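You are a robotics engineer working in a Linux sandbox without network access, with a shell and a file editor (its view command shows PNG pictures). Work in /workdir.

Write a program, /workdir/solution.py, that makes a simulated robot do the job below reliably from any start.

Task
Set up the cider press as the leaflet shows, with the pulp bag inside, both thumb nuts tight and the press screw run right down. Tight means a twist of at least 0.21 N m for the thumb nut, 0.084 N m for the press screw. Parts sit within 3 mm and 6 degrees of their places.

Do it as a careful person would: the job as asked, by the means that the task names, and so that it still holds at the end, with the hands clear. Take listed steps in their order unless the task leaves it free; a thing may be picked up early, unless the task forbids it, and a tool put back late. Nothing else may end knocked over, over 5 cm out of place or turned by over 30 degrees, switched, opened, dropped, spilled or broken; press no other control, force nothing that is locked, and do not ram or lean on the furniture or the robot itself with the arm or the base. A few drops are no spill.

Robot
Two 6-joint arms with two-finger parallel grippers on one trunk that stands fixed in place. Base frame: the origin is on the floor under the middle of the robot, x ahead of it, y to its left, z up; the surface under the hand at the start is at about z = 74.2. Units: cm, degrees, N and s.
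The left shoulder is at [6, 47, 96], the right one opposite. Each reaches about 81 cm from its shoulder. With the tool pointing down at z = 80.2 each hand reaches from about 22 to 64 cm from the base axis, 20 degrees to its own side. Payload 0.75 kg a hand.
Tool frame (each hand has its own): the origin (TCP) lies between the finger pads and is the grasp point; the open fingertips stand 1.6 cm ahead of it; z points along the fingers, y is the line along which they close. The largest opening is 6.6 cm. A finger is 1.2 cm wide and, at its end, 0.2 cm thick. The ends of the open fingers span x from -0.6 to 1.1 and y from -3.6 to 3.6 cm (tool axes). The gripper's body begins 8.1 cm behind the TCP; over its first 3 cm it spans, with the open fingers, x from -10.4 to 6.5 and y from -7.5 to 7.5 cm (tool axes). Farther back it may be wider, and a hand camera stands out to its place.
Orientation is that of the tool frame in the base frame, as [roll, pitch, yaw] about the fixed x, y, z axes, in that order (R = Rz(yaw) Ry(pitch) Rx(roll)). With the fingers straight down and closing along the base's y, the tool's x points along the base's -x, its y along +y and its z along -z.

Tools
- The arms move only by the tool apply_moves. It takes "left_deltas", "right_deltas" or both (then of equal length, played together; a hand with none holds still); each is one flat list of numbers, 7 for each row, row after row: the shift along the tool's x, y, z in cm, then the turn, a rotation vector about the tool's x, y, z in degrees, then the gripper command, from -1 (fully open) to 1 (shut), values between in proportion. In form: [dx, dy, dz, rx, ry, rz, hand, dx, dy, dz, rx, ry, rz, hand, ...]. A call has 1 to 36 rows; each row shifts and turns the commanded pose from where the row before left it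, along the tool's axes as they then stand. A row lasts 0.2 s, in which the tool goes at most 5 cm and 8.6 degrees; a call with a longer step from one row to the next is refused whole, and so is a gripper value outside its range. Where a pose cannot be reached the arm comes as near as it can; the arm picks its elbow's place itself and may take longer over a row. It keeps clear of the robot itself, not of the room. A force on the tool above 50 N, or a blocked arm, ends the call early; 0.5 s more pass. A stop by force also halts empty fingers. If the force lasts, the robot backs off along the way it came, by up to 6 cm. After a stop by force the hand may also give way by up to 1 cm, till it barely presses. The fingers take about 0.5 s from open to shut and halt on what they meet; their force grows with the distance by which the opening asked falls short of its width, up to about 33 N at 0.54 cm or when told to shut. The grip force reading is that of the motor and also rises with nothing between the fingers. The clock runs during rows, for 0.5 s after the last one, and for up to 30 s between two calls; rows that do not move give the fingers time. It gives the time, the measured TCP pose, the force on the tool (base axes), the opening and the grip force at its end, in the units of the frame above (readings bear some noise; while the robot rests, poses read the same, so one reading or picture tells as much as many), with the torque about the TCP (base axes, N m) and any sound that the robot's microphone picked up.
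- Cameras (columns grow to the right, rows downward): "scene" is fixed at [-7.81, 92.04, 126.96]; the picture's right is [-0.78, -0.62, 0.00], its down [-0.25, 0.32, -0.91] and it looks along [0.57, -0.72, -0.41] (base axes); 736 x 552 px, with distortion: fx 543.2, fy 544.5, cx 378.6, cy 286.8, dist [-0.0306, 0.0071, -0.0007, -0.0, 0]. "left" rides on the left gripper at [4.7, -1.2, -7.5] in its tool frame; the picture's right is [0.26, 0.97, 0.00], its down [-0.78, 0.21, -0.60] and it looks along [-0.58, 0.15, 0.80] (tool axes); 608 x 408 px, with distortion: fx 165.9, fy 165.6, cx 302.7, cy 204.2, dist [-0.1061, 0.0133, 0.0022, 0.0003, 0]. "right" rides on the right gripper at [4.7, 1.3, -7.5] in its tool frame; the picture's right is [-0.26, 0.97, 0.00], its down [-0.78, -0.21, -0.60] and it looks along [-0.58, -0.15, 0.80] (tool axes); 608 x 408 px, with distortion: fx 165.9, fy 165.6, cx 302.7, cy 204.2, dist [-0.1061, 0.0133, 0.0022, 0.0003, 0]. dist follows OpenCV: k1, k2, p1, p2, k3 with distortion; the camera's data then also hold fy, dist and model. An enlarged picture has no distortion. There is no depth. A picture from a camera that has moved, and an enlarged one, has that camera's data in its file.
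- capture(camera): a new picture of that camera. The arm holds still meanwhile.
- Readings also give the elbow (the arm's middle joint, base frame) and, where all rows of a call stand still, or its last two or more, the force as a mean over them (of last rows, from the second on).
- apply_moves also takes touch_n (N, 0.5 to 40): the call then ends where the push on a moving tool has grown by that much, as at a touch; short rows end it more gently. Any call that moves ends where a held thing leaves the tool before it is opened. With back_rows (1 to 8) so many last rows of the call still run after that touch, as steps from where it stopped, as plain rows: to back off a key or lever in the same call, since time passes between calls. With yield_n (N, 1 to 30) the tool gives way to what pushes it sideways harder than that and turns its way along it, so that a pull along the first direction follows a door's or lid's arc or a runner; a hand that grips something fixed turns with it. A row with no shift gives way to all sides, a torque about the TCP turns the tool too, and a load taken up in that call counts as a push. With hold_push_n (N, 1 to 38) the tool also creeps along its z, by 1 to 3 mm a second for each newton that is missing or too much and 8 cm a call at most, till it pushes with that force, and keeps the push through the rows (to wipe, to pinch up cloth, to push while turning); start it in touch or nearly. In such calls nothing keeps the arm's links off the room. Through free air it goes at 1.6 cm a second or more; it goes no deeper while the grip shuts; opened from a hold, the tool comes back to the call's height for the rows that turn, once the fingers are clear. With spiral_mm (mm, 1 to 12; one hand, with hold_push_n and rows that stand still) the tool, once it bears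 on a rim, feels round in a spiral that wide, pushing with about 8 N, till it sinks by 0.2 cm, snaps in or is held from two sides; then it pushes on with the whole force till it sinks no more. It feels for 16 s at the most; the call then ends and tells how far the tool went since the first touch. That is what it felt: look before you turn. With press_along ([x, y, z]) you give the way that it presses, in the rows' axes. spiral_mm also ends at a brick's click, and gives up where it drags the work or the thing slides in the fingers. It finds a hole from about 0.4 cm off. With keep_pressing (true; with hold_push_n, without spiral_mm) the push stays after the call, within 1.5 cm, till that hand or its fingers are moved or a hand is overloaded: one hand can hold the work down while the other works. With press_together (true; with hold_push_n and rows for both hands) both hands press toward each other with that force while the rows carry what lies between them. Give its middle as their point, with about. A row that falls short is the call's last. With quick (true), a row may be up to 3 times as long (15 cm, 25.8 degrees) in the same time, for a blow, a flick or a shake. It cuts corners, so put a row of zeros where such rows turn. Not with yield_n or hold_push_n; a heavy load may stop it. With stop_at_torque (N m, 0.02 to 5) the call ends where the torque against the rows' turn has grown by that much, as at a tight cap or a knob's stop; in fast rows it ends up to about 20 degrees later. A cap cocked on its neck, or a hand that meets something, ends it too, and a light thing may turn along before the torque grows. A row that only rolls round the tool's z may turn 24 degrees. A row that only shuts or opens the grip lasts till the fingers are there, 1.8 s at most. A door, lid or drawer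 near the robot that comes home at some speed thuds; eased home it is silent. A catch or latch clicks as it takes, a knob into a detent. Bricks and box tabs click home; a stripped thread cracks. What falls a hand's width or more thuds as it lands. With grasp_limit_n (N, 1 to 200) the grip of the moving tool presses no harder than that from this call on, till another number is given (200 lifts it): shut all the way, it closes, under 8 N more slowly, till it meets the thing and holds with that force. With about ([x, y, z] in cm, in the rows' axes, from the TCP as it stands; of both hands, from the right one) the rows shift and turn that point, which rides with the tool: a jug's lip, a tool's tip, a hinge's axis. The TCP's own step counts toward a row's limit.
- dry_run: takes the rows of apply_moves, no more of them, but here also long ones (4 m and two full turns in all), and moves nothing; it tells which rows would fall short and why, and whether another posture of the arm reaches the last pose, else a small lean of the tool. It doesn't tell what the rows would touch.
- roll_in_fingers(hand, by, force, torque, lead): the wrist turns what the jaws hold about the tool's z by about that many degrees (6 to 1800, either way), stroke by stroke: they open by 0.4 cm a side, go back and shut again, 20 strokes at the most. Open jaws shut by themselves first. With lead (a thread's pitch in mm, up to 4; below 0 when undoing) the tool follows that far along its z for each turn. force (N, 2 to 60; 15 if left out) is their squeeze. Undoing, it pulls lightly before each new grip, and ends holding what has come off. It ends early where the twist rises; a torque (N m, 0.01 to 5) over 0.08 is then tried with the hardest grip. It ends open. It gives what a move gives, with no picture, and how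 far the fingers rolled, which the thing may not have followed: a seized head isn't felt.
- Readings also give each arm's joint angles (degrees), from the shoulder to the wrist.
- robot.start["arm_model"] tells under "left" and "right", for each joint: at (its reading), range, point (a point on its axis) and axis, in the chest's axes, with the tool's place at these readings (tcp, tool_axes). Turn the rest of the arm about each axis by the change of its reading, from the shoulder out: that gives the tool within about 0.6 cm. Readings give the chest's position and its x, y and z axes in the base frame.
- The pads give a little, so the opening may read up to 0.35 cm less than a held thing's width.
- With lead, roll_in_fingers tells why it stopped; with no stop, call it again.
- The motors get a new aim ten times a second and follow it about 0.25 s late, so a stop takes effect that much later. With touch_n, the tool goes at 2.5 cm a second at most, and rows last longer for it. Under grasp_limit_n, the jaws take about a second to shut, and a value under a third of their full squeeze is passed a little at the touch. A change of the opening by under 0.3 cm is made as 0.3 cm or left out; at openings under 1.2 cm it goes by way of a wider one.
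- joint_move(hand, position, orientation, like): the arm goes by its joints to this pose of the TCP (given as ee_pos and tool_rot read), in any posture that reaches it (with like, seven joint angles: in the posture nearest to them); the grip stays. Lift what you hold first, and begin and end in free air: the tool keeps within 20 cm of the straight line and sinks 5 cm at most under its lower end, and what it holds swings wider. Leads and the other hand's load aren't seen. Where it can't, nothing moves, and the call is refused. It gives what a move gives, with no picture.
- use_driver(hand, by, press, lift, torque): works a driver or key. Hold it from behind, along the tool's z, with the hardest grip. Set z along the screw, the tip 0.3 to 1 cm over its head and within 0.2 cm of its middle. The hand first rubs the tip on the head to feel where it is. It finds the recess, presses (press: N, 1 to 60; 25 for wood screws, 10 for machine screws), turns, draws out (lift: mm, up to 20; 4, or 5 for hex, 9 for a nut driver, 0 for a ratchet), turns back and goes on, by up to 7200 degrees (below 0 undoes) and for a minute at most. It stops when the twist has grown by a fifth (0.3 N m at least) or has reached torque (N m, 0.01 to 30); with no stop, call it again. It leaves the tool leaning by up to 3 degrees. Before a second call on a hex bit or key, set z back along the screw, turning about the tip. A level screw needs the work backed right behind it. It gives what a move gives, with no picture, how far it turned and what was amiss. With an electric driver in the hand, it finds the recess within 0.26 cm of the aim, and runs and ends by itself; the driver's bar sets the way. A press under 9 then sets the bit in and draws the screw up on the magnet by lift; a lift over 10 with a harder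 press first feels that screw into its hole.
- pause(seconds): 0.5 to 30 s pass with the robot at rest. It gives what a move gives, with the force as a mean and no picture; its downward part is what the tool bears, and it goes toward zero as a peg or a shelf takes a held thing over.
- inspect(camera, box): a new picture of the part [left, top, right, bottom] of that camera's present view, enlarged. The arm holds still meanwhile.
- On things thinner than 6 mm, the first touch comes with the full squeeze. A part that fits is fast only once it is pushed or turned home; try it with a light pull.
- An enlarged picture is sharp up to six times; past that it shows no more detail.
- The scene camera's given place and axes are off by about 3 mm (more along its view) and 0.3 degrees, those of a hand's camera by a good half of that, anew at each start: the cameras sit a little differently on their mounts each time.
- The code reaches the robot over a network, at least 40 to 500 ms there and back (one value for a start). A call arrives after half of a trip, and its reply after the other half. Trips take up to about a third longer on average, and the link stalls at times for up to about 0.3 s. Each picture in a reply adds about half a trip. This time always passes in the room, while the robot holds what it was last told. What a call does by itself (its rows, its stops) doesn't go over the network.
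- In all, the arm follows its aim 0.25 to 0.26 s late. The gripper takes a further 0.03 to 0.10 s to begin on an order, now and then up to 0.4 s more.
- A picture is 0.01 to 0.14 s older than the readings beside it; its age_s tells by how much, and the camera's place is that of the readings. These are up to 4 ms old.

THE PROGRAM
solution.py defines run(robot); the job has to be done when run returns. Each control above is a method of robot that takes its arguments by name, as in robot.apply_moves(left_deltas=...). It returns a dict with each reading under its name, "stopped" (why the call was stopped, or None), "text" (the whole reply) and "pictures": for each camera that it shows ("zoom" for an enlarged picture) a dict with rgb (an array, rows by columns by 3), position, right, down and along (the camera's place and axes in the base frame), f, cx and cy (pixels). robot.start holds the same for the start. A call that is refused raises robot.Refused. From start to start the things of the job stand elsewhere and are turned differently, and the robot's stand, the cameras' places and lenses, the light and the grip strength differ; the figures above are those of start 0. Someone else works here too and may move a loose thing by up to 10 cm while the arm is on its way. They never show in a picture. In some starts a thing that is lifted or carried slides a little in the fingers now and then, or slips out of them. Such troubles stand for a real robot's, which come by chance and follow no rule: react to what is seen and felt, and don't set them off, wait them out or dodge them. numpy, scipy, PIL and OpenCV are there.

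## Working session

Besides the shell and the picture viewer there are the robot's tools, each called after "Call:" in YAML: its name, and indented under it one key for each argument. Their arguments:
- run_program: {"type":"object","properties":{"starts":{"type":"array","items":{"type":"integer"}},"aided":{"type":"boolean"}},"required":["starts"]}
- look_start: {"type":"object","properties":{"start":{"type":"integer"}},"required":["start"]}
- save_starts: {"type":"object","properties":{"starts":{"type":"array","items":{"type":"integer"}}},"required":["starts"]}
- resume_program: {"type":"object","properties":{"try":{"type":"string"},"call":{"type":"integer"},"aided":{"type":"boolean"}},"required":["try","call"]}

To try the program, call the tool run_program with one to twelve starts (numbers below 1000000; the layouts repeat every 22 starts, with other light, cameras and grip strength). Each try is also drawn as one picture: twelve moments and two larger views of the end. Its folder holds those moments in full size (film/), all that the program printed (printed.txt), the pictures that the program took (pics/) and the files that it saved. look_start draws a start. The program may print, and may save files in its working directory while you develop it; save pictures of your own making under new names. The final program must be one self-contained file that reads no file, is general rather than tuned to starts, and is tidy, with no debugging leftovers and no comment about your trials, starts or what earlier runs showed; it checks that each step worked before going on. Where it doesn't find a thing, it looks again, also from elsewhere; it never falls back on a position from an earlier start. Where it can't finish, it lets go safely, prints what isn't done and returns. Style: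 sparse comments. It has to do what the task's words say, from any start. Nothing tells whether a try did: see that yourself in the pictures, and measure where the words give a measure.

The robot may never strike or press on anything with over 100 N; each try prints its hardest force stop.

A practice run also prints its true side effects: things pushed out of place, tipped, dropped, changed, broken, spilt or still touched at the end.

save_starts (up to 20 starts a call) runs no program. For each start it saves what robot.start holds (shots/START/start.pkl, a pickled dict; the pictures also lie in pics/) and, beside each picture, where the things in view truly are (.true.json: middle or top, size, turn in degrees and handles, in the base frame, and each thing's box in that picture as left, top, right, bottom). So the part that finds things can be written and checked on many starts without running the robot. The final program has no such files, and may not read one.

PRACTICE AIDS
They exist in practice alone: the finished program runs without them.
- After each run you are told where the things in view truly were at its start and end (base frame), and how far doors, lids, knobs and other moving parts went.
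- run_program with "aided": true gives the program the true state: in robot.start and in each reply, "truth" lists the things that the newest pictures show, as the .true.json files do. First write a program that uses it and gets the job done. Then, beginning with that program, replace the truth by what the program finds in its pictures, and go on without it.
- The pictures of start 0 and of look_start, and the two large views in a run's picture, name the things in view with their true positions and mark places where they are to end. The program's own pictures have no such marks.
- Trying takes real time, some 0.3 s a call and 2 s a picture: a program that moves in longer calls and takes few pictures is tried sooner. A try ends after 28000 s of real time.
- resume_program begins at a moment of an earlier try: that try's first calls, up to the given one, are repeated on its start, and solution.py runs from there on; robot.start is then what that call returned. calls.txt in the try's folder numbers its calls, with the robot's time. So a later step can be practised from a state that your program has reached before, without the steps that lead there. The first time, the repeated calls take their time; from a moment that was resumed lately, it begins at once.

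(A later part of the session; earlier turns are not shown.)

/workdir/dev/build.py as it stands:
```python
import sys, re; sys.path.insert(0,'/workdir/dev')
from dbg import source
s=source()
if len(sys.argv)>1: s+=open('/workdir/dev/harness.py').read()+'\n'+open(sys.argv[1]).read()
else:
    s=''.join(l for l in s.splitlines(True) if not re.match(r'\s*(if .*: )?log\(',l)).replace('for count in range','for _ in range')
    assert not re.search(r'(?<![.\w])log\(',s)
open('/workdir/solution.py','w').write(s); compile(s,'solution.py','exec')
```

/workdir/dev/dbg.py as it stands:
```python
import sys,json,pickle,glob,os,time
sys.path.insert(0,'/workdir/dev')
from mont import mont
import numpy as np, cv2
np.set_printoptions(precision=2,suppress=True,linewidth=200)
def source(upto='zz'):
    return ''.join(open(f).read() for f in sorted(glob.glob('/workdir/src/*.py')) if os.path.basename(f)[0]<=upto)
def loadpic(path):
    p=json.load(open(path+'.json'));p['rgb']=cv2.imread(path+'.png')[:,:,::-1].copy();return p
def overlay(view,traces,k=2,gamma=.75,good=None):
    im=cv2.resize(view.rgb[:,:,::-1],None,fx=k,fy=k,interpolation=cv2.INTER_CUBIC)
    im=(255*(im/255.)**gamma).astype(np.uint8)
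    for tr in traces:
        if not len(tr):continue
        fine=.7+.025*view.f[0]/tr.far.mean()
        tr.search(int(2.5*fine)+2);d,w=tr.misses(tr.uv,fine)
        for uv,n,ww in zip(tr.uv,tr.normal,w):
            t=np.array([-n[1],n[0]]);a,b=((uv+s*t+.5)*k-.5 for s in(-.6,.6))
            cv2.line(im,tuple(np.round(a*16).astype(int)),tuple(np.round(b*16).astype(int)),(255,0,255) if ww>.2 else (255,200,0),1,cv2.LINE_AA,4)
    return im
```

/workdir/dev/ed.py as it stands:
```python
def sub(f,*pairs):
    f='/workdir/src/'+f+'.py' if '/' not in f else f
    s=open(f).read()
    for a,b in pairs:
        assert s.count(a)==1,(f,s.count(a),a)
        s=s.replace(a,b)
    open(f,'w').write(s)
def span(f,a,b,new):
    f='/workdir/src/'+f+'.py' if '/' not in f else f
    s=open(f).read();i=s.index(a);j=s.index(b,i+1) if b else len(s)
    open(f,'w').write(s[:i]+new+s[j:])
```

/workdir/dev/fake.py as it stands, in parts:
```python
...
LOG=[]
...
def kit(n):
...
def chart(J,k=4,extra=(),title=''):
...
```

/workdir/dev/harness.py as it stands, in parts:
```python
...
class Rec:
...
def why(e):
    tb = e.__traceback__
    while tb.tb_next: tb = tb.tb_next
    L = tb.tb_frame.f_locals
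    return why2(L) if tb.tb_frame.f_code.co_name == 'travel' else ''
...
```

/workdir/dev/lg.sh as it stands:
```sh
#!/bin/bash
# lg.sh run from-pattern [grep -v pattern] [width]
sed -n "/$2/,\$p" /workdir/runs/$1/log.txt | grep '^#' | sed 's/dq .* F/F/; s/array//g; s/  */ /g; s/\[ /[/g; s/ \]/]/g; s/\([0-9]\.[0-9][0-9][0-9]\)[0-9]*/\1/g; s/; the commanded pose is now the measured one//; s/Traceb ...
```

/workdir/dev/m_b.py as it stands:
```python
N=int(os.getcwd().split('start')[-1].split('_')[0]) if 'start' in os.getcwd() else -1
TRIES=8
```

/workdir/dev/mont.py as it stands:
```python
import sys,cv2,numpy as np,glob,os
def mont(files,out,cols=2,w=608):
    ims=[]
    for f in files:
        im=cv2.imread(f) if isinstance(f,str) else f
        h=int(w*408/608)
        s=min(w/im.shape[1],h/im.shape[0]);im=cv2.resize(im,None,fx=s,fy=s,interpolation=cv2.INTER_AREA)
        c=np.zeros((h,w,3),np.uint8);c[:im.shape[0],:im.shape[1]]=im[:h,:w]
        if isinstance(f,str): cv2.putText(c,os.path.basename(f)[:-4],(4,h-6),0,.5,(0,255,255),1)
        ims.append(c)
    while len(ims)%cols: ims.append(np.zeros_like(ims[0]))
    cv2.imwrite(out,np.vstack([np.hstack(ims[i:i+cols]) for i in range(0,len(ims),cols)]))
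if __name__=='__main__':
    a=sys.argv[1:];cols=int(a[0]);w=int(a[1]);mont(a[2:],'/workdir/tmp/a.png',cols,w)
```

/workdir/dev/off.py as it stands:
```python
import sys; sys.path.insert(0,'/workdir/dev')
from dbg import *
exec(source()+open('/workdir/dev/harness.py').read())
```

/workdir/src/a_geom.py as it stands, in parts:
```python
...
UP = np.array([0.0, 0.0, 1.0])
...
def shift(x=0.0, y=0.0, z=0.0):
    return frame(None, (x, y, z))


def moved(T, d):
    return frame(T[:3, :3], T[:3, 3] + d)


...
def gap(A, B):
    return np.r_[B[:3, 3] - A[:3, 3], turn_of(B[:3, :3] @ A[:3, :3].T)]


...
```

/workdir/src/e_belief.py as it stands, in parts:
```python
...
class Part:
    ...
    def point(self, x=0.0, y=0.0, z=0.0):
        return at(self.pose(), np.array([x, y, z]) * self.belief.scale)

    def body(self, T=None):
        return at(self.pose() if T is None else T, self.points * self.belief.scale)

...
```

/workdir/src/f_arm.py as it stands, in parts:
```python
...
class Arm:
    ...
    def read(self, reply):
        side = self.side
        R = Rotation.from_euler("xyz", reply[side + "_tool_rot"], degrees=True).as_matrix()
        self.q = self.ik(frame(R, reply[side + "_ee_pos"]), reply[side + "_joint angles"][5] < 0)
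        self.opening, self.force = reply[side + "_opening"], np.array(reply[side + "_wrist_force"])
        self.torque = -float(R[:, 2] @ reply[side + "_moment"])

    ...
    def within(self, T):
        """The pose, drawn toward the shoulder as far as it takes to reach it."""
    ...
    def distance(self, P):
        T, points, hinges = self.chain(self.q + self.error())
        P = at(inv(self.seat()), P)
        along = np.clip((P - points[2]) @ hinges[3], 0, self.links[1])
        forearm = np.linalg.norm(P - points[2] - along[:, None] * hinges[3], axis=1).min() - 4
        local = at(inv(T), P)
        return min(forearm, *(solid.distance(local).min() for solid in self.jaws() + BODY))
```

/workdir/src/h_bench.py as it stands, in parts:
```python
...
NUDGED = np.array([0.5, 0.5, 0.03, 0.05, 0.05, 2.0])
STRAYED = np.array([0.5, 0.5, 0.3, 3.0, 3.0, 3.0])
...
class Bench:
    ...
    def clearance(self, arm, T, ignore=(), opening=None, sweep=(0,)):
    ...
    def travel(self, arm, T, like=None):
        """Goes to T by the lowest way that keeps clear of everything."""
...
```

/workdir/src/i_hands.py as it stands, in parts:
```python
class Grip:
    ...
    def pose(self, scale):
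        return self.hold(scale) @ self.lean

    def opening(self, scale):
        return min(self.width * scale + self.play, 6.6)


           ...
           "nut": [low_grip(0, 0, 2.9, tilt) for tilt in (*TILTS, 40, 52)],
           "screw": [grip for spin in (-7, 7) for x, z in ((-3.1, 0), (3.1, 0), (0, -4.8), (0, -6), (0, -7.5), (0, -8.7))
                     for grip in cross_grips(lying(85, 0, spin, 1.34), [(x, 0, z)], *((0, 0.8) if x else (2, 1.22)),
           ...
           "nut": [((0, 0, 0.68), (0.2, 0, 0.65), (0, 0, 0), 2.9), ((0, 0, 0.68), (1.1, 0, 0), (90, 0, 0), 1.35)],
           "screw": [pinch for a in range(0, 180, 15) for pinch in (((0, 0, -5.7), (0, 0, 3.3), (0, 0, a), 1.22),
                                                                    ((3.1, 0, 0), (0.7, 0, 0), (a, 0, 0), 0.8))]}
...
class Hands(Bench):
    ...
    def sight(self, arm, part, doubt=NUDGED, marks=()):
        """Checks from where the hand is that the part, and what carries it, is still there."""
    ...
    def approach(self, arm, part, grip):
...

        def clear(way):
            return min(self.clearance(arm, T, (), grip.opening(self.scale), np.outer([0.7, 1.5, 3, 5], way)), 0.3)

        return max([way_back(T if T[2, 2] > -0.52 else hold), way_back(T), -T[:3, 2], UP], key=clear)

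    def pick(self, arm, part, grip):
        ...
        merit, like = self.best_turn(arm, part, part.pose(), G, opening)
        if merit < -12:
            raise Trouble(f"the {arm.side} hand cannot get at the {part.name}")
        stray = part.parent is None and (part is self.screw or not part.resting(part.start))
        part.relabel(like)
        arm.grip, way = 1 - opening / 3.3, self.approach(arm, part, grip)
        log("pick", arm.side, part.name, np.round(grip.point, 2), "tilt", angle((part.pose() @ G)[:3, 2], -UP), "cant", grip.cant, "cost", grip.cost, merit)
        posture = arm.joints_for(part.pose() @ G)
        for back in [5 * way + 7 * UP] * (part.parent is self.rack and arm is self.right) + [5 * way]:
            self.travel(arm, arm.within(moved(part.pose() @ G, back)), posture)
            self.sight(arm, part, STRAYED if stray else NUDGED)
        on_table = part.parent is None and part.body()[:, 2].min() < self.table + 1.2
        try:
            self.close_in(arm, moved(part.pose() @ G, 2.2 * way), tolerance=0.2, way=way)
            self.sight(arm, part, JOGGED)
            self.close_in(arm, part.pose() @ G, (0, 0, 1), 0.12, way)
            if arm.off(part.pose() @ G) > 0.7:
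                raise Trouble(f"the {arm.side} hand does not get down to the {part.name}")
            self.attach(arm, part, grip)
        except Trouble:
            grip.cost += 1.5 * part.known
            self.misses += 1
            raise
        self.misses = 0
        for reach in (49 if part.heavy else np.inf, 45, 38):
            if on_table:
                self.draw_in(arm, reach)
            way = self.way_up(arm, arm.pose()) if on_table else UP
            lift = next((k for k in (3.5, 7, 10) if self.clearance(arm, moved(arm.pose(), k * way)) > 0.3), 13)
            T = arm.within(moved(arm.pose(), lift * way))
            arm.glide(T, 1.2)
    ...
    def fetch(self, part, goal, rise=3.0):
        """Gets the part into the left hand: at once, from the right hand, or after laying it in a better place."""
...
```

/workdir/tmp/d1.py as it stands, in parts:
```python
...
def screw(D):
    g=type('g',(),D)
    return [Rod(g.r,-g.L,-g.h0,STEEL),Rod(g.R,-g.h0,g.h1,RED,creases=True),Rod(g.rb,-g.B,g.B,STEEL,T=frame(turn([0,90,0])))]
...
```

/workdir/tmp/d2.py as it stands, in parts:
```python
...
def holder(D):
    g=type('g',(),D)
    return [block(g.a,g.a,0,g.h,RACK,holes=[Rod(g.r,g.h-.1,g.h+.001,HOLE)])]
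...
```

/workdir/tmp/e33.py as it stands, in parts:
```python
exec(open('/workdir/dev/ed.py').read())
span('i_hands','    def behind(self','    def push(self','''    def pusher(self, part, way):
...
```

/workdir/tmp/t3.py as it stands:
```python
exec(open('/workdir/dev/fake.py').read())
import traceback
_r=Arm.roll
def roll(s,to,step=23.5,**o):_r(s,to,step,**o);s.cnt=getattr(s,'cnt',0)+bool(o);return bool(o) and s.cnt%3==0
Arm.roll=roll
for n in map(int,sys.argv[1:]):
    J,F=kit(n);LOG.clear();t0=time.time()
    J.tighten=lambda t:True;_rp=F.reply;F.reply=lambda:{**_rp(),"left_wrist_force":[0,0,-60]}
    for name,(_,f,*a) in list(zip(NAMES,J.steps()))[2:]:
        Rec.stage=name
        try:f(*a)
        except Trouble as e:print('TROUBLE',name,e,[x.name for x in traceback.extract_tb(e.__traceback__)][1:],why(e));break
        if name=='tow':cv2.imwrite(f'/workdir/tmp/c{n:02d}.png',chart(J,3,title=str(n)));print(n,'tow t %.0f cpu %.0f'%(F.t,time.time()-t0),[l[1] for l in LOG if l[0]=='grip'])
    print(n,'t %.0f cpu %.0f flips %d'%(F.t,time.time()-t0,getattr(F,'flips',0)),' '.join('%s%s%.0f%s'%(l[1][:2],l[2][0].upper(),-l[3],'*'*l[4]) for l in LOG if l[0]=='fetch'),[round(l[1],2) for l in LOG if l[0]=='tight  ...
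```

```bash
cd /workdir && dev/lg.sh 033_start95 'fetch beam' 'mv |close_in' 210 | sed '/STAGE beam/q'; echo; dev/lg.sh 034_start96 'fetch' 'mv |close_in| trial|score|probe|height|stroke' 190 | head -70; grep -c leant runs/03[34]*/replies.txt
```

```text
#746 t0 fetch beam left -1.234 False
#746 t0 pick left beam [0. 0. 0.85] tilt 0.290 cant 0.0 cost 0.0 -1.234
#747 t1316 mv l 16 [42.71 51.65 80.38] err [-0.22 -0.32 -0.45] F [0. -1. 2.] 
#748 t1316 ob 1 l f191 beam 0.99 [0. 0.01 0.03 -0.07 -0.06 -0.07] TE[0.39 -0.2 0.15] tilt 0/0
#749 t1318 mv l 4 [42.78 51.89 78.62] err [-0.11 -0.1 -0.01] F [-0. 0. 2.] 
#749 t1318 close_in [0.11 0.1 -0.59] [0.5 -0.5 -0.41]
#750 t1320 mv l 3 [43. 51.91 78.11] err [0.12 -0.08 0.07] F [1. 0. 2.] 
#750 t1320 close_in [-0.12 0.08 -0.07] [0.21 0.51 -0.5]
#751 t1320 ob 2 l f185 beam 0.99 [0. 0.02 -0. -0.12 0.02 -0.] TE[0.4 -0.17 0.15] tilt 0/0
#752 t1322 mv l 4 [43.31 52.02 76.61] err [0.41 0. 0.18] F [-2. 0. 2.] 
#752 t1322 close_in [-0.42 -0. -0.78] [-0.1 0.3 0.08]
#753 t1323 mv l 4 [42.8 51.88 75.92] err [-0.09 -0.15 0.09] F [-0. 1. 1.] 
#753 t1323 close_in [0.09 0.14 -0.09] [-0.1 -0. 0.33]
#754 t1324 mv l 2 [42.86 52.01 75.81] err [-0.03 -0.02 -0.02] F [-2. -0. 2.] 
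#754 t1324 close_in [0.03 0.02 0.02] [0. 0.11 0.04]
#755 t1325 grip beam 2.78 2.805
#756 t1327 mv l 6 [42.84 52.07 79.24] err [-0.07 0.05 -0.09] F [1. -0. -6.] 
#756 t1327 goal beam -1.566
#757 t1331 mv l 16 [37.07 10.16 94.73] err [-0.28 0.24 -0.97] F [-2. 3. -4.] 
#758 t1331 ob 3 l f176 beam 0.93 [-0.07 -0.05 0.04 0.2 1.84 0.06] TE[0.02 -0.31 0.11] tilt 2/3 base 0.64 [0.13 -0.01 -0.01 -0.04 -0.07 0.39] TE[-0.02 -0.16 -0.06] tilt 0/0
#759 t1334 mv l 6 [33.37 10.44 95.19] err [0.42 0.03 -0.17] F [2. -3. -4.] 
#759 t1334 close_in [-0.44 -0.04 -0.44] [-0.29 0.38 -0.07]
#760 t1335 mv l 3 [33.06 10.42 94.85] err [0.11 0. 0.09] F [3. -4. -4.] 
#760 t1335 close_in [-0.12 -0.02 -0.09] [-0.37 0.18 -0.03]
#761 t1335 ob 4 l f176 beam 0.97 [-0.01 0. 0.01 0.11 0.44 0.01] TE[-0.03 -0.36 0.15] tilt 2/1 base 0.58 [0.01 -0.01 -0.01 -0. 0.02 0.23] TE[-0.01 -0.17 -0.07] tilt 0/0
#762 t1337 mv l 2 [32.92 10.49 94.64] err [-0.04 0.08 -0.] F [3. -3. -4.] 
#762 t1337 close_in [0.05 -0.08 -0.6] [-0.05 -0.27 -0.04]
#763 t1339 mv l 3 [32.96 10.45 94.06] err [0. 0.04 0.02] F [-1. -0. -2.] 
#763 t1339 close_in [-0. -0.04 -0.02] [0.07 -0.09 -0.06]
#764 t1340 mv l 6 [32.84 10.33 92.79] err [-0.12 -0.08 0.05] F [-0. 0. -2.] 
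#764 t1340 lower beam 0 1.761 2.613 [0.12 0.08 0. 0.13 0.18 0.19] [-0.2 0.5 -1.9]
#765 t1340 ob 5 l f176 beam 0.97 [0. 0.01 0.01 0.27 -0.16 0.] TE[-0.06 -0.27 0.16] tilt 3/0 base 0.62 [0.01 -0.01 -0.02 0.01 0. 0.07] TE[-0. -0.17 -0.08] tilt 0/0
#766 t1343 mv l 5 [32.91 10.32 91.79] err [-0.06 -0.08 0.18] F [-1. -1. -2.] 
#767 t1344 mv l 5 [32.9 10.32 91.11] err [-0.07 -0.08 0.51] F [-3. 2. 7.] 
#767 t1344 seated beam 0.108 [0.07 0.08 0. 0.3 0.16 0.16] [-2.9 2.2 6.6]
#769 t1347 mv l 6 [33.04 10.43 95.3] err [-0.01 -0.04 0.43] F [0. -0. -2.] 
#770 t1347 ob 6 l f186 beam 0.95 [0.02 0.01 0.09 0.06 -0.29 -0.21] TE[0.09 -0.22 0.15] tilt 0/0 base 0.74 [-0.05 -0.04 0.06 -0.03 0. -0.17] TE[-0.03 -0.19 -0.04] tilt 0/0
#770 t1347 check_seat beam 0 0.948 0.672 [0.08 0.03 0.31]
#770 t1347 STAGE beam True cpu 5

#1076 t0 fetch screw right -5.842 True
#1077 t1769 mv l 12 [25.97 35.2 108.49] err [-0.02 0.19 0.13] F [2. -0. 0.] 
#1077 t1769 pick right screw [0.1 0.82 -8.63] tilt 59.646 cant 28.000 cost 9.844 -5.842
#1078 t1774 mv r 20 [60.79 -20.73 76.69] err [-0.6 -0.36 -1.98] F [0. -0. 2.] 
#1079 t1774 ob 1 r f769 screw 0.66 [-0.43 0.43 0.4 -2.34 2.24 0.96]
#1080 t1776 mv r 5 [62.65 -20.39 77.94] err [-0.1 -0.02 -0.03] F [-2. -2. 2.] 
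#1080 t1776 close_in [0.61 -0.07 -0.28] [-0.01 -0.04 -0.16]
#1081 t1777 mv r 3 [63.31 -20.53 77.56] err [0.05 -0.06 -0.1] F [-2. -1. 2.] 
#1081 t1777 close_in [-0.05 0.06 0.1] [0.18 -0.14 -0.18]
#1082 t1777 ob 2 r f668 screw 0.73 [-0.1 0.07 0.02 0.13 0.08 0.3]
#1083 t1778 mv r 4 [64.55 -20.67 76.97] err [0.06 0.01 0.07] F [-3. -1. 1.] 
#1083 t1778 close_in [0.45 -0.09 -0.38] [0.32 -0.11 0.11]
#1084 t1780 mv r 3 [65.01 -20.76 76.56] err [0.01 0. -0.03] F [-1. -2. 2.] 
#1084 t1780 close_in [-0.01 -0.01 0.03] [-0.14 0.08 -0.25]
#1085 t1781 grip screw 0.0 1.282
#1085 t1781 MISHAP Trouble('the right hand missed the screw') run_down:2460>fetch:2120>shift_part:2052>pick:1751>attach:1706>shut_on:1701 
#1087 t1786 mv r 19 [25.59 -35.49 108.61] err [-0.41 -0.49 0.24] F [1. 1. 0.] 
#1088 t1790 mv l 12 [34.9 14.61 110.1] err [-0.12 -0.19 -0.66] F [-2. 3. -2.] 
#1089 t1790 ob 3 l f288 base 0.83 [-0.13 -0.03 -0.04 0.05 -0.03 -0.2] TE[-0.91 -0.11 0.33] tilt 0/0
#1089 t1790 fetch screw right -3.496 False
#1090 t1794 mv l 14 [26.18 16.01 108.6] err [0.17 0.01 0.24] F [1. -3. 0.] 
#1090 t1794 pick right screw [-0.02 0.16 -4.79] tilt 23.804 cant 0.0 cost 1.261 -3.496
#1091 t1798 mv r 17 [67.39 -24.73 80.24] err [-0.05 0.25 -1.04] F [-2. -1. 0.] 
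#1092 t1798 ob 4 r f315 screw 0.58 [0.49 -0.38 0.21 -3.87 -14.62 -2.52]
#1093 t1800 mv r 8 [68.16 -24.85 77.35] err [-0.34 -0.25 -0.77] F [0. 1. 0.] 
#1093 t1800 close_in [0.46 0.4 0.18] [0.08 -1. 0.46]
#1094 t1802 mv r 3 [68.77 -24.34 77.62] err [0.15 0.11 0.09] F [-3. -2. 2.] 
#1094 t1802 close_in [-0.16 -0.11 -0.1] [-0.2 0.17 0.07]
#1095 t1803 mv r 2 [68.4 -24.45 77.1] err [-0.22 -0. -0.42] F [5. 2. -2.] 
#1095 t1803 close_in [0.22 0. 0.42] [0.03 -0.47 -0.16]
#1096 t1804 mv r 3 [68.6 -24.4 77.47] err [-0.01 0.06 -0.06] F [1. -0. -3.] 
#1096 t1804 close_in [0.01 -0.06 0.06] [0.3 -0.14 -0.18]
#1097 t1804 ob 5 r f281 screw 0.41 [0. 0. 0. 0. 0. 0.]
#1097 t1804 MISHAP Trouble('the screw is not where it was') run_down:2460>fetch:2123>pick:1747>sight:1720 
#1098 t1808 mv l 15 [25.79 35.1 108.68] err [-0.21 0.1 0.09] F [2. -1. 2.] 
#1099 t1812 mv r 18 [25.51 -35.29 108.47] err [-0.49 -0.29 0.09] F [1. 1. 0.] 
#1100 t1816 mv l 12 [35.16 14.41 110.28] err [0.29 -0.36 -0.46] F [-1. 2. -2.] 
#1101 t1816 ob 6 l f293 base 0.83 [0.05 0.03 -0. -0. -0.07 0.01] TE[-0.9 -0.08 0.33] tilt 0/0
#1102 t1819 mv l 12 [25.79 35.28 108.65] err [-0.22 0.28 0.27] F [1. -0. 1.] 
#1103 t1823 mv r 14 [64.1 -27.88 98.75] err [-0.11 0.35 -1.4] F [-4. -2. -1.] 
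#1105 t1824 mv r 5 [60.41 -29.69 98.89] err [0. -0.14 0.15] F [3. 0. -0.] 
#1106 t1824 guesses [0.5, 0.48, 0.47, 0.45]
#1106 t1824 trial screw [71.03 -25. 74.73] [0.21 0.94 0.26] [[0.49, 0.43, 0.47], [0.6, 0.69, 0.62]]
#1106 t1824 trial 
#1106 t1824 score 1.377 -0.295
#1106 t1824 trial screw [70.94 -24.86 75.53] [0.29 0.96 -0.01] [[0.55, 0.49, 0.56], [0.51, 0.58, 0.52]]
#1106 t1824 trial 
#1106 t1824 score 1.578 0.500
#1106 t1824 trial screw [71.06 -24.93 75.03] [0.29 0.95 0.11] [[0.64, 0.59, 0.62], [0.57, 0.7, 0.57]]
#1106 t1824 trial 
#1106 t1824 score 1.767 0.478
#1106 t1824 trial screw [71.01 -24.89 75.2] [0.29 0.95 0.07] [[0.67, 0.65, 0.63], [0.52, 0.7, 0.52]]
#1106 t1824 trial 
#1106 t1824 score 1.868 0.570
#1106 t1824 trial screw [70.97 -24.92 75.22] [0.27 0.96 0.09] [[0.65, 0.67, 0.64], [0.54, 0.69, 0.53]]
#1106 t1824 trial 
#1106 t1824 score 1.899 0.571
#1106 t1824 trial screw [70.91 -24.88 75.5] [0.29 0.96 -0.] [[0.56, 0.51, 0.56], [0.51, 0.59, 0.52]]
#1106 t1824 trial 
#1106 t1824 score 1.594 0.501
#1106 t1824 trial screw [71.04 -24.9 74.98] [0.27 0.95 0.13] [[0.61, 0.58, 0.6], [0.59, 0.71, 0.58]]
#1106 t1824 trial 
#1106 t1824 score 1.705 0.396
#1106 t1824 search screw 1.899 [70.97 -24.92 75.22] [0.27 0.96 0.09]
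#1106 t1824 found screw 
#1106 t1824 push screw None
#1106 t1824 improvised left [] 0
#1106 t1824 improvised right [-7.7, -7.7, -7.7, -7.8, -7.8] 429
#1106 t1824 fetch screw right -6.054 True
#1106 t1824 pick right screw [0. 0. -2.4] tilt 31.361 cant 0.003 cost 5.382e-08 -7.685
runs/033_start95/replies.txt:0
runs/034_start96/replies.txt:0
```

```bash
cd /workdir && cat dev/lg.sh; python3 dev/mont.py 3 560 runs/034_start96/ob/1079_*.jpg runs/034_start96/ob/1082_*.jpg runs/034_start96/ob/1092_*.jpg runs/034_start96/ob/1097_*.jpg $(ls runs/034_start96/ob/11[01]*.jpg | sed -n '2,3p'); dev/lg.sh 034_start96 'improvised right' ' mv \|close_in\| trial\|score\|probe\|height\|stroke' 170 | head -40
```

```text
#!/bin/bash
# lg.sh run from-pattern [grep -v pattern] [width]
sed -n "/$2/,\$p" /workdir/runs/$1/log.txt | grep '^#' | sed 's/dq .* F/F/; s/array//g; s/  */ /g; s/\[ /[/g; s/ \]/]/g; s/\([0-9]\.[0-9][0-9][0-9]\)[0-9]*/\1/g; s/; the commanded pose is now the measured one//; s/Traceback.*//' | grep -v "${3:-^$}" | cut -c1-${4:-230}
#1106 t1824 improvised right [-7.7, -7.7, -7.7, -7.8, -7.8] 429
#1106 t1824 fetch screw right -6.054 True
#1106 t1824 pick right screw [0. 0. -2.4] tilt 31.361 cant 0.003 cost 5.382e-08 -7.685
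#1108 t1841 ob 7 r f380 screw 0.77 [-0.04 0.02 -0.01 -1.59 0.56 -1.27]
#1111 t1844 ob 8 r f341 screw 0.71 [-0.03 -0.01 0. -0.42 0.2 -0.2]
#1114 t1848 grip screw 1.3 1.282
#1118 t1855 ob 9 r f338 screw 0.78 [-0.02 -0.03 -0.04 0.7 1.44 0.11]
#1118 t1855 goal screw -1.984
#1120 t1857 ob 10 r f332 screw 0.76 [-0.01 -0. 0.02 0.7 0.24 0.27]
#1123 t1859 ob 11 r f329 screw 0.78 [0. 0. -0.01 0.3 -0.02 -0.03]
#1126 t1864 lower screw 0 -0.125 0 [-0.02 -0.05 -0. -0.13 0.06 0.2] [-0.7 -0.5 -0.7]
#1126 t1864 seated screw -0.125 [-0.02 -0.05 -0. -0.13 0.06 0.2] [-0.7 -0.5 -0.7]
#1129 t1866 ob 12 r f374 screw 0.73 [0.21 0.26 -0.18 -6.01 7.32 0.42]
#1129 t1866 fetch screw right -2.188 False
#1130 t1870 pick right screw [-0. 0. -4.8] tilt 2.576 cant 0.0 cost 0.661 -2.188
#1132 t1877 ob 13 r f337 screw 0.70 [0.11 0.03 0.06 1.25 -6.65 1.15]
#1135 t1880 ob 14 r f292 screw 0.68 [0.01 0.01 -0.03 0.9 -1.18 0.35]
#1138 t1884 grip screw 1.3 1.282
#1144 t1904 ob 15 l f460 screw 0.51 [-0.04 -0.02 0.38 1.78 0.56 0.27]
#1145 t1904 follow_slide 0.895 
#1145 t1904 slid screw 0.513 0.895 [-0.25 -0.01 -0.21 8.46 4.82 0.27]
#1148 t1930 ob 16 l f409 screw 0.89 [-0.01 0. -0.02 0.54 0.04 0.13]
#1151 t1934 grip screw 2.8 2.817
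#1155 t1942 goal screw -1.013
#1159 t1956 ob 17 l f352 screw 0.90 [0.01 0.05 -0.13 -2.23 -0.97 -0.26] base 0.89 [0.09 -0.05 -0.04 -0.03 0.08 -0.12] TE[-0.85 -0.13 0.29] tilt 0/0 beam 0.94 [0.11 -0.04 
#1162 t1959 ob 18 l f361 screw 0.90 [-0.01 0.02 -0.04 -0.46 -0.01 -0.67] base 0.79 [-0.04 0.04 -0.04 0.01 0.03 0.04] TE[-0.87 -0.1 0.27] tilt 0/0 beam 0.93 [-0.03 0.04 -0
#1166 t1966 lower screw 0 -0.299 0 [-0.02 -0.04 0. 0.86 1.04 -0.2] [5.8 -2.6 3.2]
#1166 t1966 seated screw -0.299 [-0.02 -0.04 0. 0.86 1.04 -0.2] [5.8 -2.6 3.2]
#1169 t1974 tug 0.015 [0. -0.2 -15.1] 0.105 2.81
#1174 t1981 ob 19 l f373 screw 0.94 [-0.09 0.04 -0.07 -0. 0.44 2.42] beam 0.96 [-0.03 -0.02 -0.01 0.16 0.05 0.21] TE[-0.85 -0.17 0.3] tilt 0/0 base 0.88 [-0.05 0.02 -0.03
#1177 t1986 grip screw 2.8 2.817
#1183 t1996 ob 20 l f370 screw 0.89 [-0.04 0.06 -0.3 -0.21 0.05 1.63] beam 0.96 [-0.03 0.03 -0.03 0.08 0. -0.01] TE[-0.87 -0.16 0.29] tilt 0/0 base 0.88 [-0.03 0.05 -0.04
#1186 t2000 grip screw 2.78 2.817
#1192 t2010 ob 21 l f362 screw 0.92 [0.03 0.03 -0.02 -0.38 -0.17 -0.55] beam 0.97 [0.01 -0. 0.01 0.07 0.03 -0.02] TE[-0.85 -0.18 0.31] tilt 0/0 base 0.90 [-0. 0.01 0. 0.0
#1195 t2014 grip screw 2.8 2.817
#1201 t2023 ob 22 l f373 screw 0.92 [-0.02 0.06 -0.06 -0.3 -0.24 -0.37] beam 0.98 [-0.04 0.04 -0.02 0.08 0.04 -0.05] TE[-0.86 -0.17 0.3] tilt 0/0 base 0.88 [-0.05 0.05 -0
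#1204 t2028 grip screw 2.8 2.817
#1210 t2038 ob 23 l f369 screw 0.92 [0.01 0.03 -0.05 -0.24 -0.36 -0.47] beam 0.96 [-0. -0. -0.01 0.04 -0.01 0.09] TE[-0.87 -0.18 0.3] tilt 0/0 base 0.85 [-0. 0. -0.01 0.0
#1214 t2044 grip screw 2.78 2.817
#1220 t2053 ob 24 l f356 screw 0.91 [0.02 0.03 0.03 -0.36 -0.2 -0.38] beam 0.99 [0. 0. 0.01 0.02 0.01 -0.05] TE[-0.86 -0.18 0.31] tilt 0/0 base 0.85 [-0. 0.01 0.01 0. 0.0
```

View /workdir/tmp/a.png

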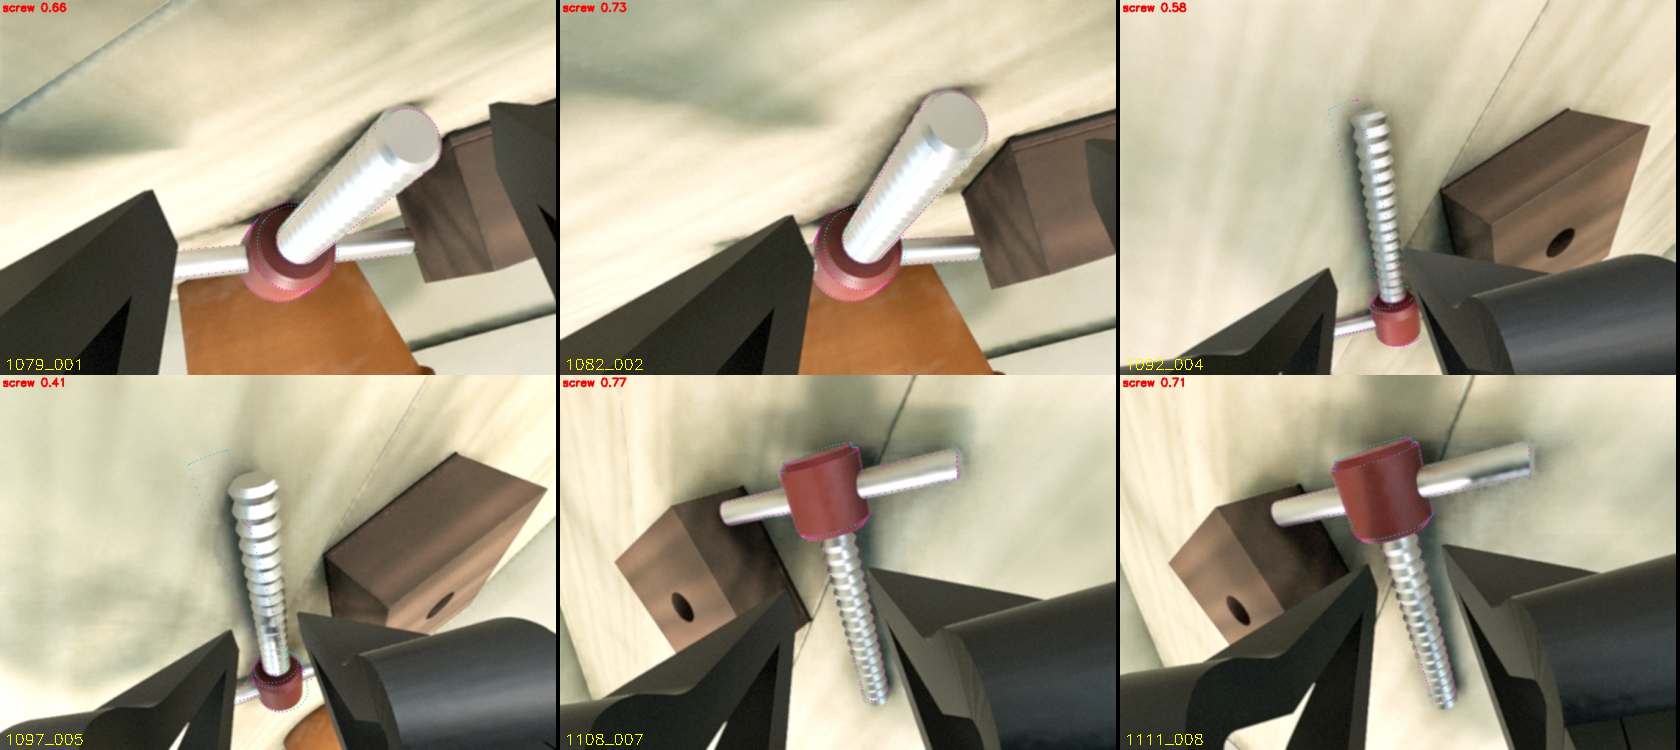

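```bash
cd /workdir && python3 - <<'EOF'
exec(open('dev/ed.py').read())
sub('i_hands',('(0, -4.8), (0, -6), (0, -7.5), (0, -8.7))','(0, -3.4), (0, -4.8), (0, -6), (0, -7.5))'),('((0, 0, -5.7), (0, 0, 3.3), (0, 0, a), 1.22)','((0, 0, -5.2), (0, 0, 2.8), (0, 0, a), 1.22)'))
EOF
cat > tmp/t9.py <<'EOF'
exec(open('/workdir/dev/fake.py').read())
import traceback
for n in map(int,sys.argv[1:]):
    r=kit(n)
    if not r: continue
    J,F=r;LOG.clear();t0=time.time();Rec.stage='screw'
    for s in J.staves:s.known=False
    p=J.screw.point();d=J.holder.distance(J.screw.body())
    try:J.fetch(J.screw,shift(38,18,J.table+28))
    except Trouble as e:print('TROUBLE',e,[x.name for x in traceback.extract_tb(e.__traceback__)][1:],why(e))
    print(n,p[:2].round(),'%.1f cpu %.0f'%(d,time.time()-t0),' | '.join('%s %s t%.0f c%.0f m%.1f'%(l[1][0],l[3].round(1),l[5],l[7],l[10]) if l[0]=='pick' else 'push' for l in LOG if l[0] in('pick','push')),flush=True)
EOF
export OMP_NUM_THREADS=1 OPENBLAS_NUM_THREADS=1; (python3 tmp/t9.py 88 89 90 91 92 93 94 95 96 97 98 99 105 34 35 58 60 63 > tmp/o1.txt 2>&1 &) ; python3 tmp/t9.py 12 13 14 15 16 17 18 19 33 36 37 38 39 40 41 66 67 68 69 74 75 76 77 2>&1 | tr -s ' ' | cut -c1-200; sleep 20; cat tmp/o1.txt | tr -s ' ' | cut -c1-200
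```

```text
12 [ 39. -14.] -1.1 cpu 1 r [ 0. 0. -3.4] t1 c0 m-1.5
13 [47. 6.] 0.1 cpu 1 r [ 3.1 0. -0. ] t34 c0 m-3.6
15 [60. 1.] 9.6 cpu 1 r [ 3.1 0. -0. ] t40 c0 m-2.6
33 [ 60. -35.] 4.9 cpu 1 r [ 0. 0. -3.4] t3 c0 m-1.6
36 [ 66. -37.] 3.1 cpu 3 r [-3.1 0. 0. ] t3 c0 m-3.6 | r [ 0. 0. -3.4] t7 c0 m-1.5
37 [60. 1.] 9.7 cpu 1 r [ 3.1 0. -0. ] t34 c0 m-2.5
38 [ 54. -16.] 2.9 cpu 1 r [ 0. 0. -3.4] t9 c0 m-1.9
39 [54. -7.] 0.3 cpu 1 r [3.1 0.3 0. ] t26 c0 m-1.9
40 [ 58. -38.] 4.0 cpu 1 r [ 0. 0. -3.4] t15 c0 m-1.6
TROUBLE no hand can get at the screw ['fetch'] 
41 [69. 11.] 60.0 cpu 18 l [2.8 0. 0. ] t33 c0 m-3.6 | l [3. 0.4 0. ] t38 c0 m-1.9 | l [3. 0.4 0. ] t38 c0 m-1.9 | l [3. 0.4 0. ] t38 c0 m-1.9 | l [3. 0.4 0. ] t38 c0 m-1.9 | l [3. 0.4 0. ] t38 c0 m-1
66 [ 61. -27.] 3.6 cpu 3 r [-3.1 0. 0. ] t19 c0 m-2.3 | r [ 0. 0. -3.4] t7 c0 m-1.7
67 [ 54. -19.] 0.5 cpu 1 r [-3.1 0.3 0. ] t13 c0 m-1.3
68 [ 57. -21.] 1.2 cpu 1 r [-0. 0.2 -4.8] t21 c0 m-3.8
69 [ 61. -29.] 0.5 cpu 1 r [ 0. 0. -3.4] t18 c0 m-4.8
74 [ 74. -28.] -0.0 cpu 6 r [2.4 0. 0. ] t46 c6 m-4.3 | r [ 0. 0. -3.4] t7 c0 m-1.5
75 [ 64. -14.] 8.3 cpu 4 r [-0.1 0.4 -4.8] t45 c0 m-3.1 | r [-0. 0.2 -3.4] t31 c0 m-4.4 | r [-0. 0.2 -4.8] t16 c0 m-2.5
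76 [ 61. -31.] -1.4 cpu 1 r [ 0. 0. -3.4] t9 c0 m-2.0
screw hand_over best -0.5; start [ 26. 16. 108.] arm 5.5/5.5 room 30 [-57. 2. 84. -0. 94. 33.]; end [ 36. 2. 106.] screw 3.5/3.5 room 39 [-37. 19. 89. 104. -64. 4.]; mid [ 36. 4. 111.] arm 1.8/1.8 roo
77 [ 60. -35.] 4.7 cpu 5 r [ 0. 0. -3.4] t1 c0 m-1.6
88 [ 61. -27.] 3.8 cpu 1 r [ 0. 0. -3.4] t6 c0 m-3.3
89 [ 54. -18.] 0.6 cpu 1 r [-3. 0.4 0. ] t41 c28 m-2.4
90 [ 57. -21.] 1.1 cpu 1 r [-3.1 0.3 0. ] t24 c0 m-1.8
91 [ 61. -30.] 0.3 cpu 3 r [-0. 0.2 -3.4] t30 c0 m-4.9 | r [ 0. 0. -3.4] t7 c0 m-1.5
92 [ 46. -20.] 2.8 cpu 1 r [ 0. 0. -3.4] t4 c0 m-2.3
93 [ 37. -21.] 3.3 cpu 1 r [ 0. 0. -3.4] t1 c0 m-1.4
94 [ 63. -23.] 2.3 cpu 1 r [-3.1 0. -0. ] t26 c0 m-1.2
95 [ 47. -23.] 53.3 cpu 1 r [ 0. 0. -3.4] t7 c0 m-1.2
TROUBLE no clear way for the right arm ['fetch', 'shift_part', 'pick', 'travel'] best -0.8; start [ 25. -35. 108.] base 21.4/7.7 room 33 [ 31. -26. 111. 2. 91. 31.]; end [ 73. -23. 81.] holder -0.5/-0
96 [ 73. -27.] 0.0 cpu 4 r [2.6 0. 0. ] t49 c2 m-3.2
97 [ 64. -14.] 8.4 cpu 3 r [-0.1 0.4 -4.8] t45 c0 m-3.1 | r [3.1 0.3 0. ] t23 c0 m-2.7
98 [ 61. -31.] 0.6 cpu 1 r [-3.1 0.3 0. ] t23 c0 m-1.9
99 [ 60. -35.] 4.7 cpu 1 r [ 0. 0. -3.4] t3 c0 m-1.7
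105 [54. -7.] 0.4 cpu 2 r [3.1 0.3 0. ] t25 c0 m-1.9
34 [ 39. -14.] 79.2 cpu 2 r [ 0. 0. -3.4] t2 c0 m-1.6
35 [48. 6.] 0.2 cpu 1 r [3. 0.4 0. ] t40 c0 m-2.9
58 [ 66. -36.] 3.2 cpu 3 r [-3.1 0. -0. ] t9 c0 m-2.7 | r [ 0. 0. -3.4] t7 c0 m-1.5
60 [ 54. -16.] 2.1 cpu 1 r [ 0. 0. -3.4] t9 c0 m-2.1
screw hand_over best -0.4; start [ 26. 16. 108.] arm 5.5/5.5 room 31 [-58. 2. 84. -1. 93. 31.]; end [ 36. 2. 105.] screw 3.5/3.5 room 39 [-38. 20. 88. 102. -64. 2.]; mid [ 37. 5. 112.] arm 2.6/2.6 roo
63 [69. 11.] 18.2 cpu 8 l [3.8 0. 0. ] t37 c0 m-3.2 | r [ 0. 0. -3.4] t7 c0 m-1.4
```

```bash
cd /workdir && cat > tmp/t10.py <<'EOF'
exec(open('/workdir/dev/fake.py').read())
J,F=kit(41)
for s in J.staves:s.known=False
_s=Hands.spot_for
def spot(s,part,user,wanted,*a,**k):
    r=_s(s,part,user,wanted,*a,**k);print(' spot',user.side,len(wanted),{a.side:len(g) for a,g in k['movers'].items()},k['most'],r and r[2][:3,3]);return r
Hands.spot_for=spot
try:J.fetch(J.screw,shift(38,18,J.table+28))
except Trouble as e:print(e)
print([l for l in LOG if l[0]=='fetch'][:3]);cv2.imwrite('/workdir/tmp/a.png',chart(J))
EOF
export OMP_NUM_THREADS=1 OPENBLAS_NUM_THREADS=1; python3 tmp/t10.py | (head -9; tail -1)
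```

```text
 spot left 1 {'left': 1, 'right': 0} 45 None
 spot right 114 {'left': 1, 'right': 0} 45 None
 spot right 158 {'left': 1, 'right': 0} 45 None
 spot left 158 {'left': 1, 'right': 0} 45 [67.16  8.84  1.31]
 spot left 1 {'left': 3, 'right': 0} 45 None
 spot right 114 {'left': 3, 'right': 0} 45 None
 spot right 158 {'left': 3, 'right': 0} 45 None
 spot left 158 {'left': 3, 'right': 0} 45 [67.16  8.84  1.31]
 spot left 1 {'left': 3, 'right': 0} 45 None
```

View /workdir/tmp/a.png

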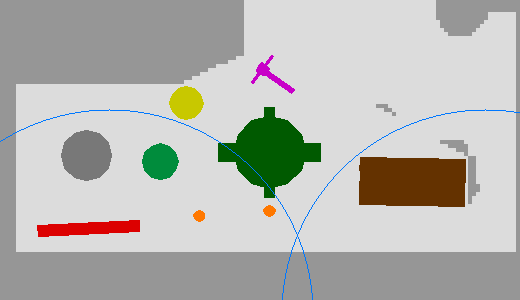

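```bash
cd /workdir && python3 - <<'EOF'
exec(open('dev/ed.py').read())
sub('i_hands',('''        for back in [5 * way + 7 * UP] * (part.parent is self.rack and arm is self.right) + [5 * way]:
            self.travel(arm, arm.within(moved(part.pose() @ G, back)), posture)
            self.sight(arm, part, STRAYED if stray else NUDGED)
        on_table = part.parent is None and part.body()[:, 2].min() < self.table + 1.2
        try:
''','''        on_table = part.parent is None and part.body()[:, 2].min() < self.table + 1.2
        try:
            for back in [5 * way + 7 * UP] * (part.parent is self.rack and arm is self.right) + [5 * way]:
                self.travel(arm, arm.within(moved(part.pose() @ G, back)), posture)
                self.sight(arm, part, STRAYED if stray else NUDGED)
'''),
('''            grip.cost += 1.5 * part.known
            self.misses += 1
''','''            grip.cost += 1.5 * (part in self.belief.known)
            self.misses += 1
'''),
('''        def clear(way):
            return min(self.clearance(arm, T, (), grip.opening(self.scale), np.outer([0.7, 1.5, 3, 5], way)), 0.3)
''','''        def clear(way):
            sweep = [gap(T, arm.within(moved(T, k * way)))[:3] for k in (0.7, 1.5, 3, 5)]
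            return min(self.clearance(arm, T, (), grip.opening(self.scale), sweep), 0.3)
'''))
EOF
export OMP_NUM_THREADS=1 OPENBLAS_NUM_THREADS=1; (python3 tmp/t3.py 41 63 96 74 37 > tmp/o1.txt 2>&1 &); python3 tmp/t3.py 75 35 36 69 91 2>&1 | grep -v hover | cut -c1-260; sleep 15; grep -v hover tmp/o1.txt | cut -c1-260
```

```text
75 tow t 131 cpu 7 ['nut', 'nut', 'plate']
75 t 1380 cpu 40 flips 2 stR0 stR0 stR0 stR0 stR0 stR1 stR0 stR1 stR0 stR1 hoL1 baL0 plL0 beL2 nuL1 nuL1 scR109* scR2 []
35 tow t 107 cpu 6 ['nut', 'nut']
35 t 1204 cpu 34 flips 2 stR0 stR0 stR0 stR0 stL0 stR1 stL0 stL0 stL0 stL0 hoL1 baL0 plL0 beL3 nuL1 nuL1 scR3 [np.float64(-0.69), np.float64(-0.4)]
36 tow t 249 cpu 16 ['nut', 'nut', 'beam', 'hoop', 'plate', 'bag']
36 t 1519 cpu 49 flips 6 stR2 stR1 stR2 stR1 stR2 stR1 stR1 stR1 stR1 stR1 hoL1 baL0 plL0 beL2 nuL1 nuL1 scR12* scR1 [np.float64(-0.8)]
69 tow t 202 cpu 12 ['nut', 'nut', 'beam', 'plate', 'bag']
69 t 1412 cpu 42 flips 2 stR0 stR0 stR0 stR0 stR0 stR0 stR0 stR0 stR0 stR0 hoL1 baL0 plL0 beL1 nuL1 nuL2 scR5 [np.float64(-0.32)]
91 tow t 168 cpu 10 ['nut', 'nut', 'beam', 'plate']
91 t 1418 cpu 43 flips 2 stR0 stR0 stR0 stR0 stR0 stR0 stR0 stR0 stR0 stR0 hoL1 baL0 plL0 beL1 nuL2 nuL1 scR6* scR1 []
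41 tow t 101 cpu 6 ['nut', 'nut']
41 t 1367 cpu 46 flips 4 stR0 stR0 stR0 stR0 stR0 stR1 stR0 stR1 stR1 stR1 hoL1 baL0 plL0 beL2 nuL1 nuL1 scR138* scR2 [np.float64(-0.33)]
63 tow t 100 cpu 6 ['nut', 'nut']
63 t 1341 cpu 43 flips 2 stR0 stR0 stR0 stR0 stR0 stR1 stR0 stR1 stR1 stR1 hoL1 baL0 plL0 beL2 nuL1 nuL1 scR138* scR3 [np.float64(-0.36)]
96 tow t 202 cpu 14 ['nut', 'nut', 'plate', 'bag', 'nut']
96 t 1473 cpu 53 flips 2 stR1 stR1 stR1 stR1 stR1 stR1 stR1 stR1 stR1 stR1 hoL1 baL0 plL0 beL2 nuL1 nuL1 scR8* scR1 []
74 tow t 137 cpu 7 ['nut', 'nut', 'plate']
74 t 1399 cpu 44 flips 2 stR1 stR1 stR1 stR1 stR1 stR1 stR1 stR1 stR1 stR1 hoL1 baL0 plL0 beL2 nuL1 nuL1 scR8* scR1 []
```

```bash
cd /workdir && du -sh runs/032_start88 runs/032_start88/*/ | tr '\n' ' '; rm -rf runs/00*/ob runs/01*/ob runs/02[0-6]*/ob; find runs/02[789]* -path '*ob/*.pkl' -delete; df -h . | tail -1; python3 dev/build.py && cp solution.py bak/clean_035.py && rm -rf bak/src_032b && cp -r src bak/src_035 && python3 dev/build.py dev/m_b.py
```

```text
1.3G	runs/032_start88 /dev/vda        252G   26G   56G  32% /
```

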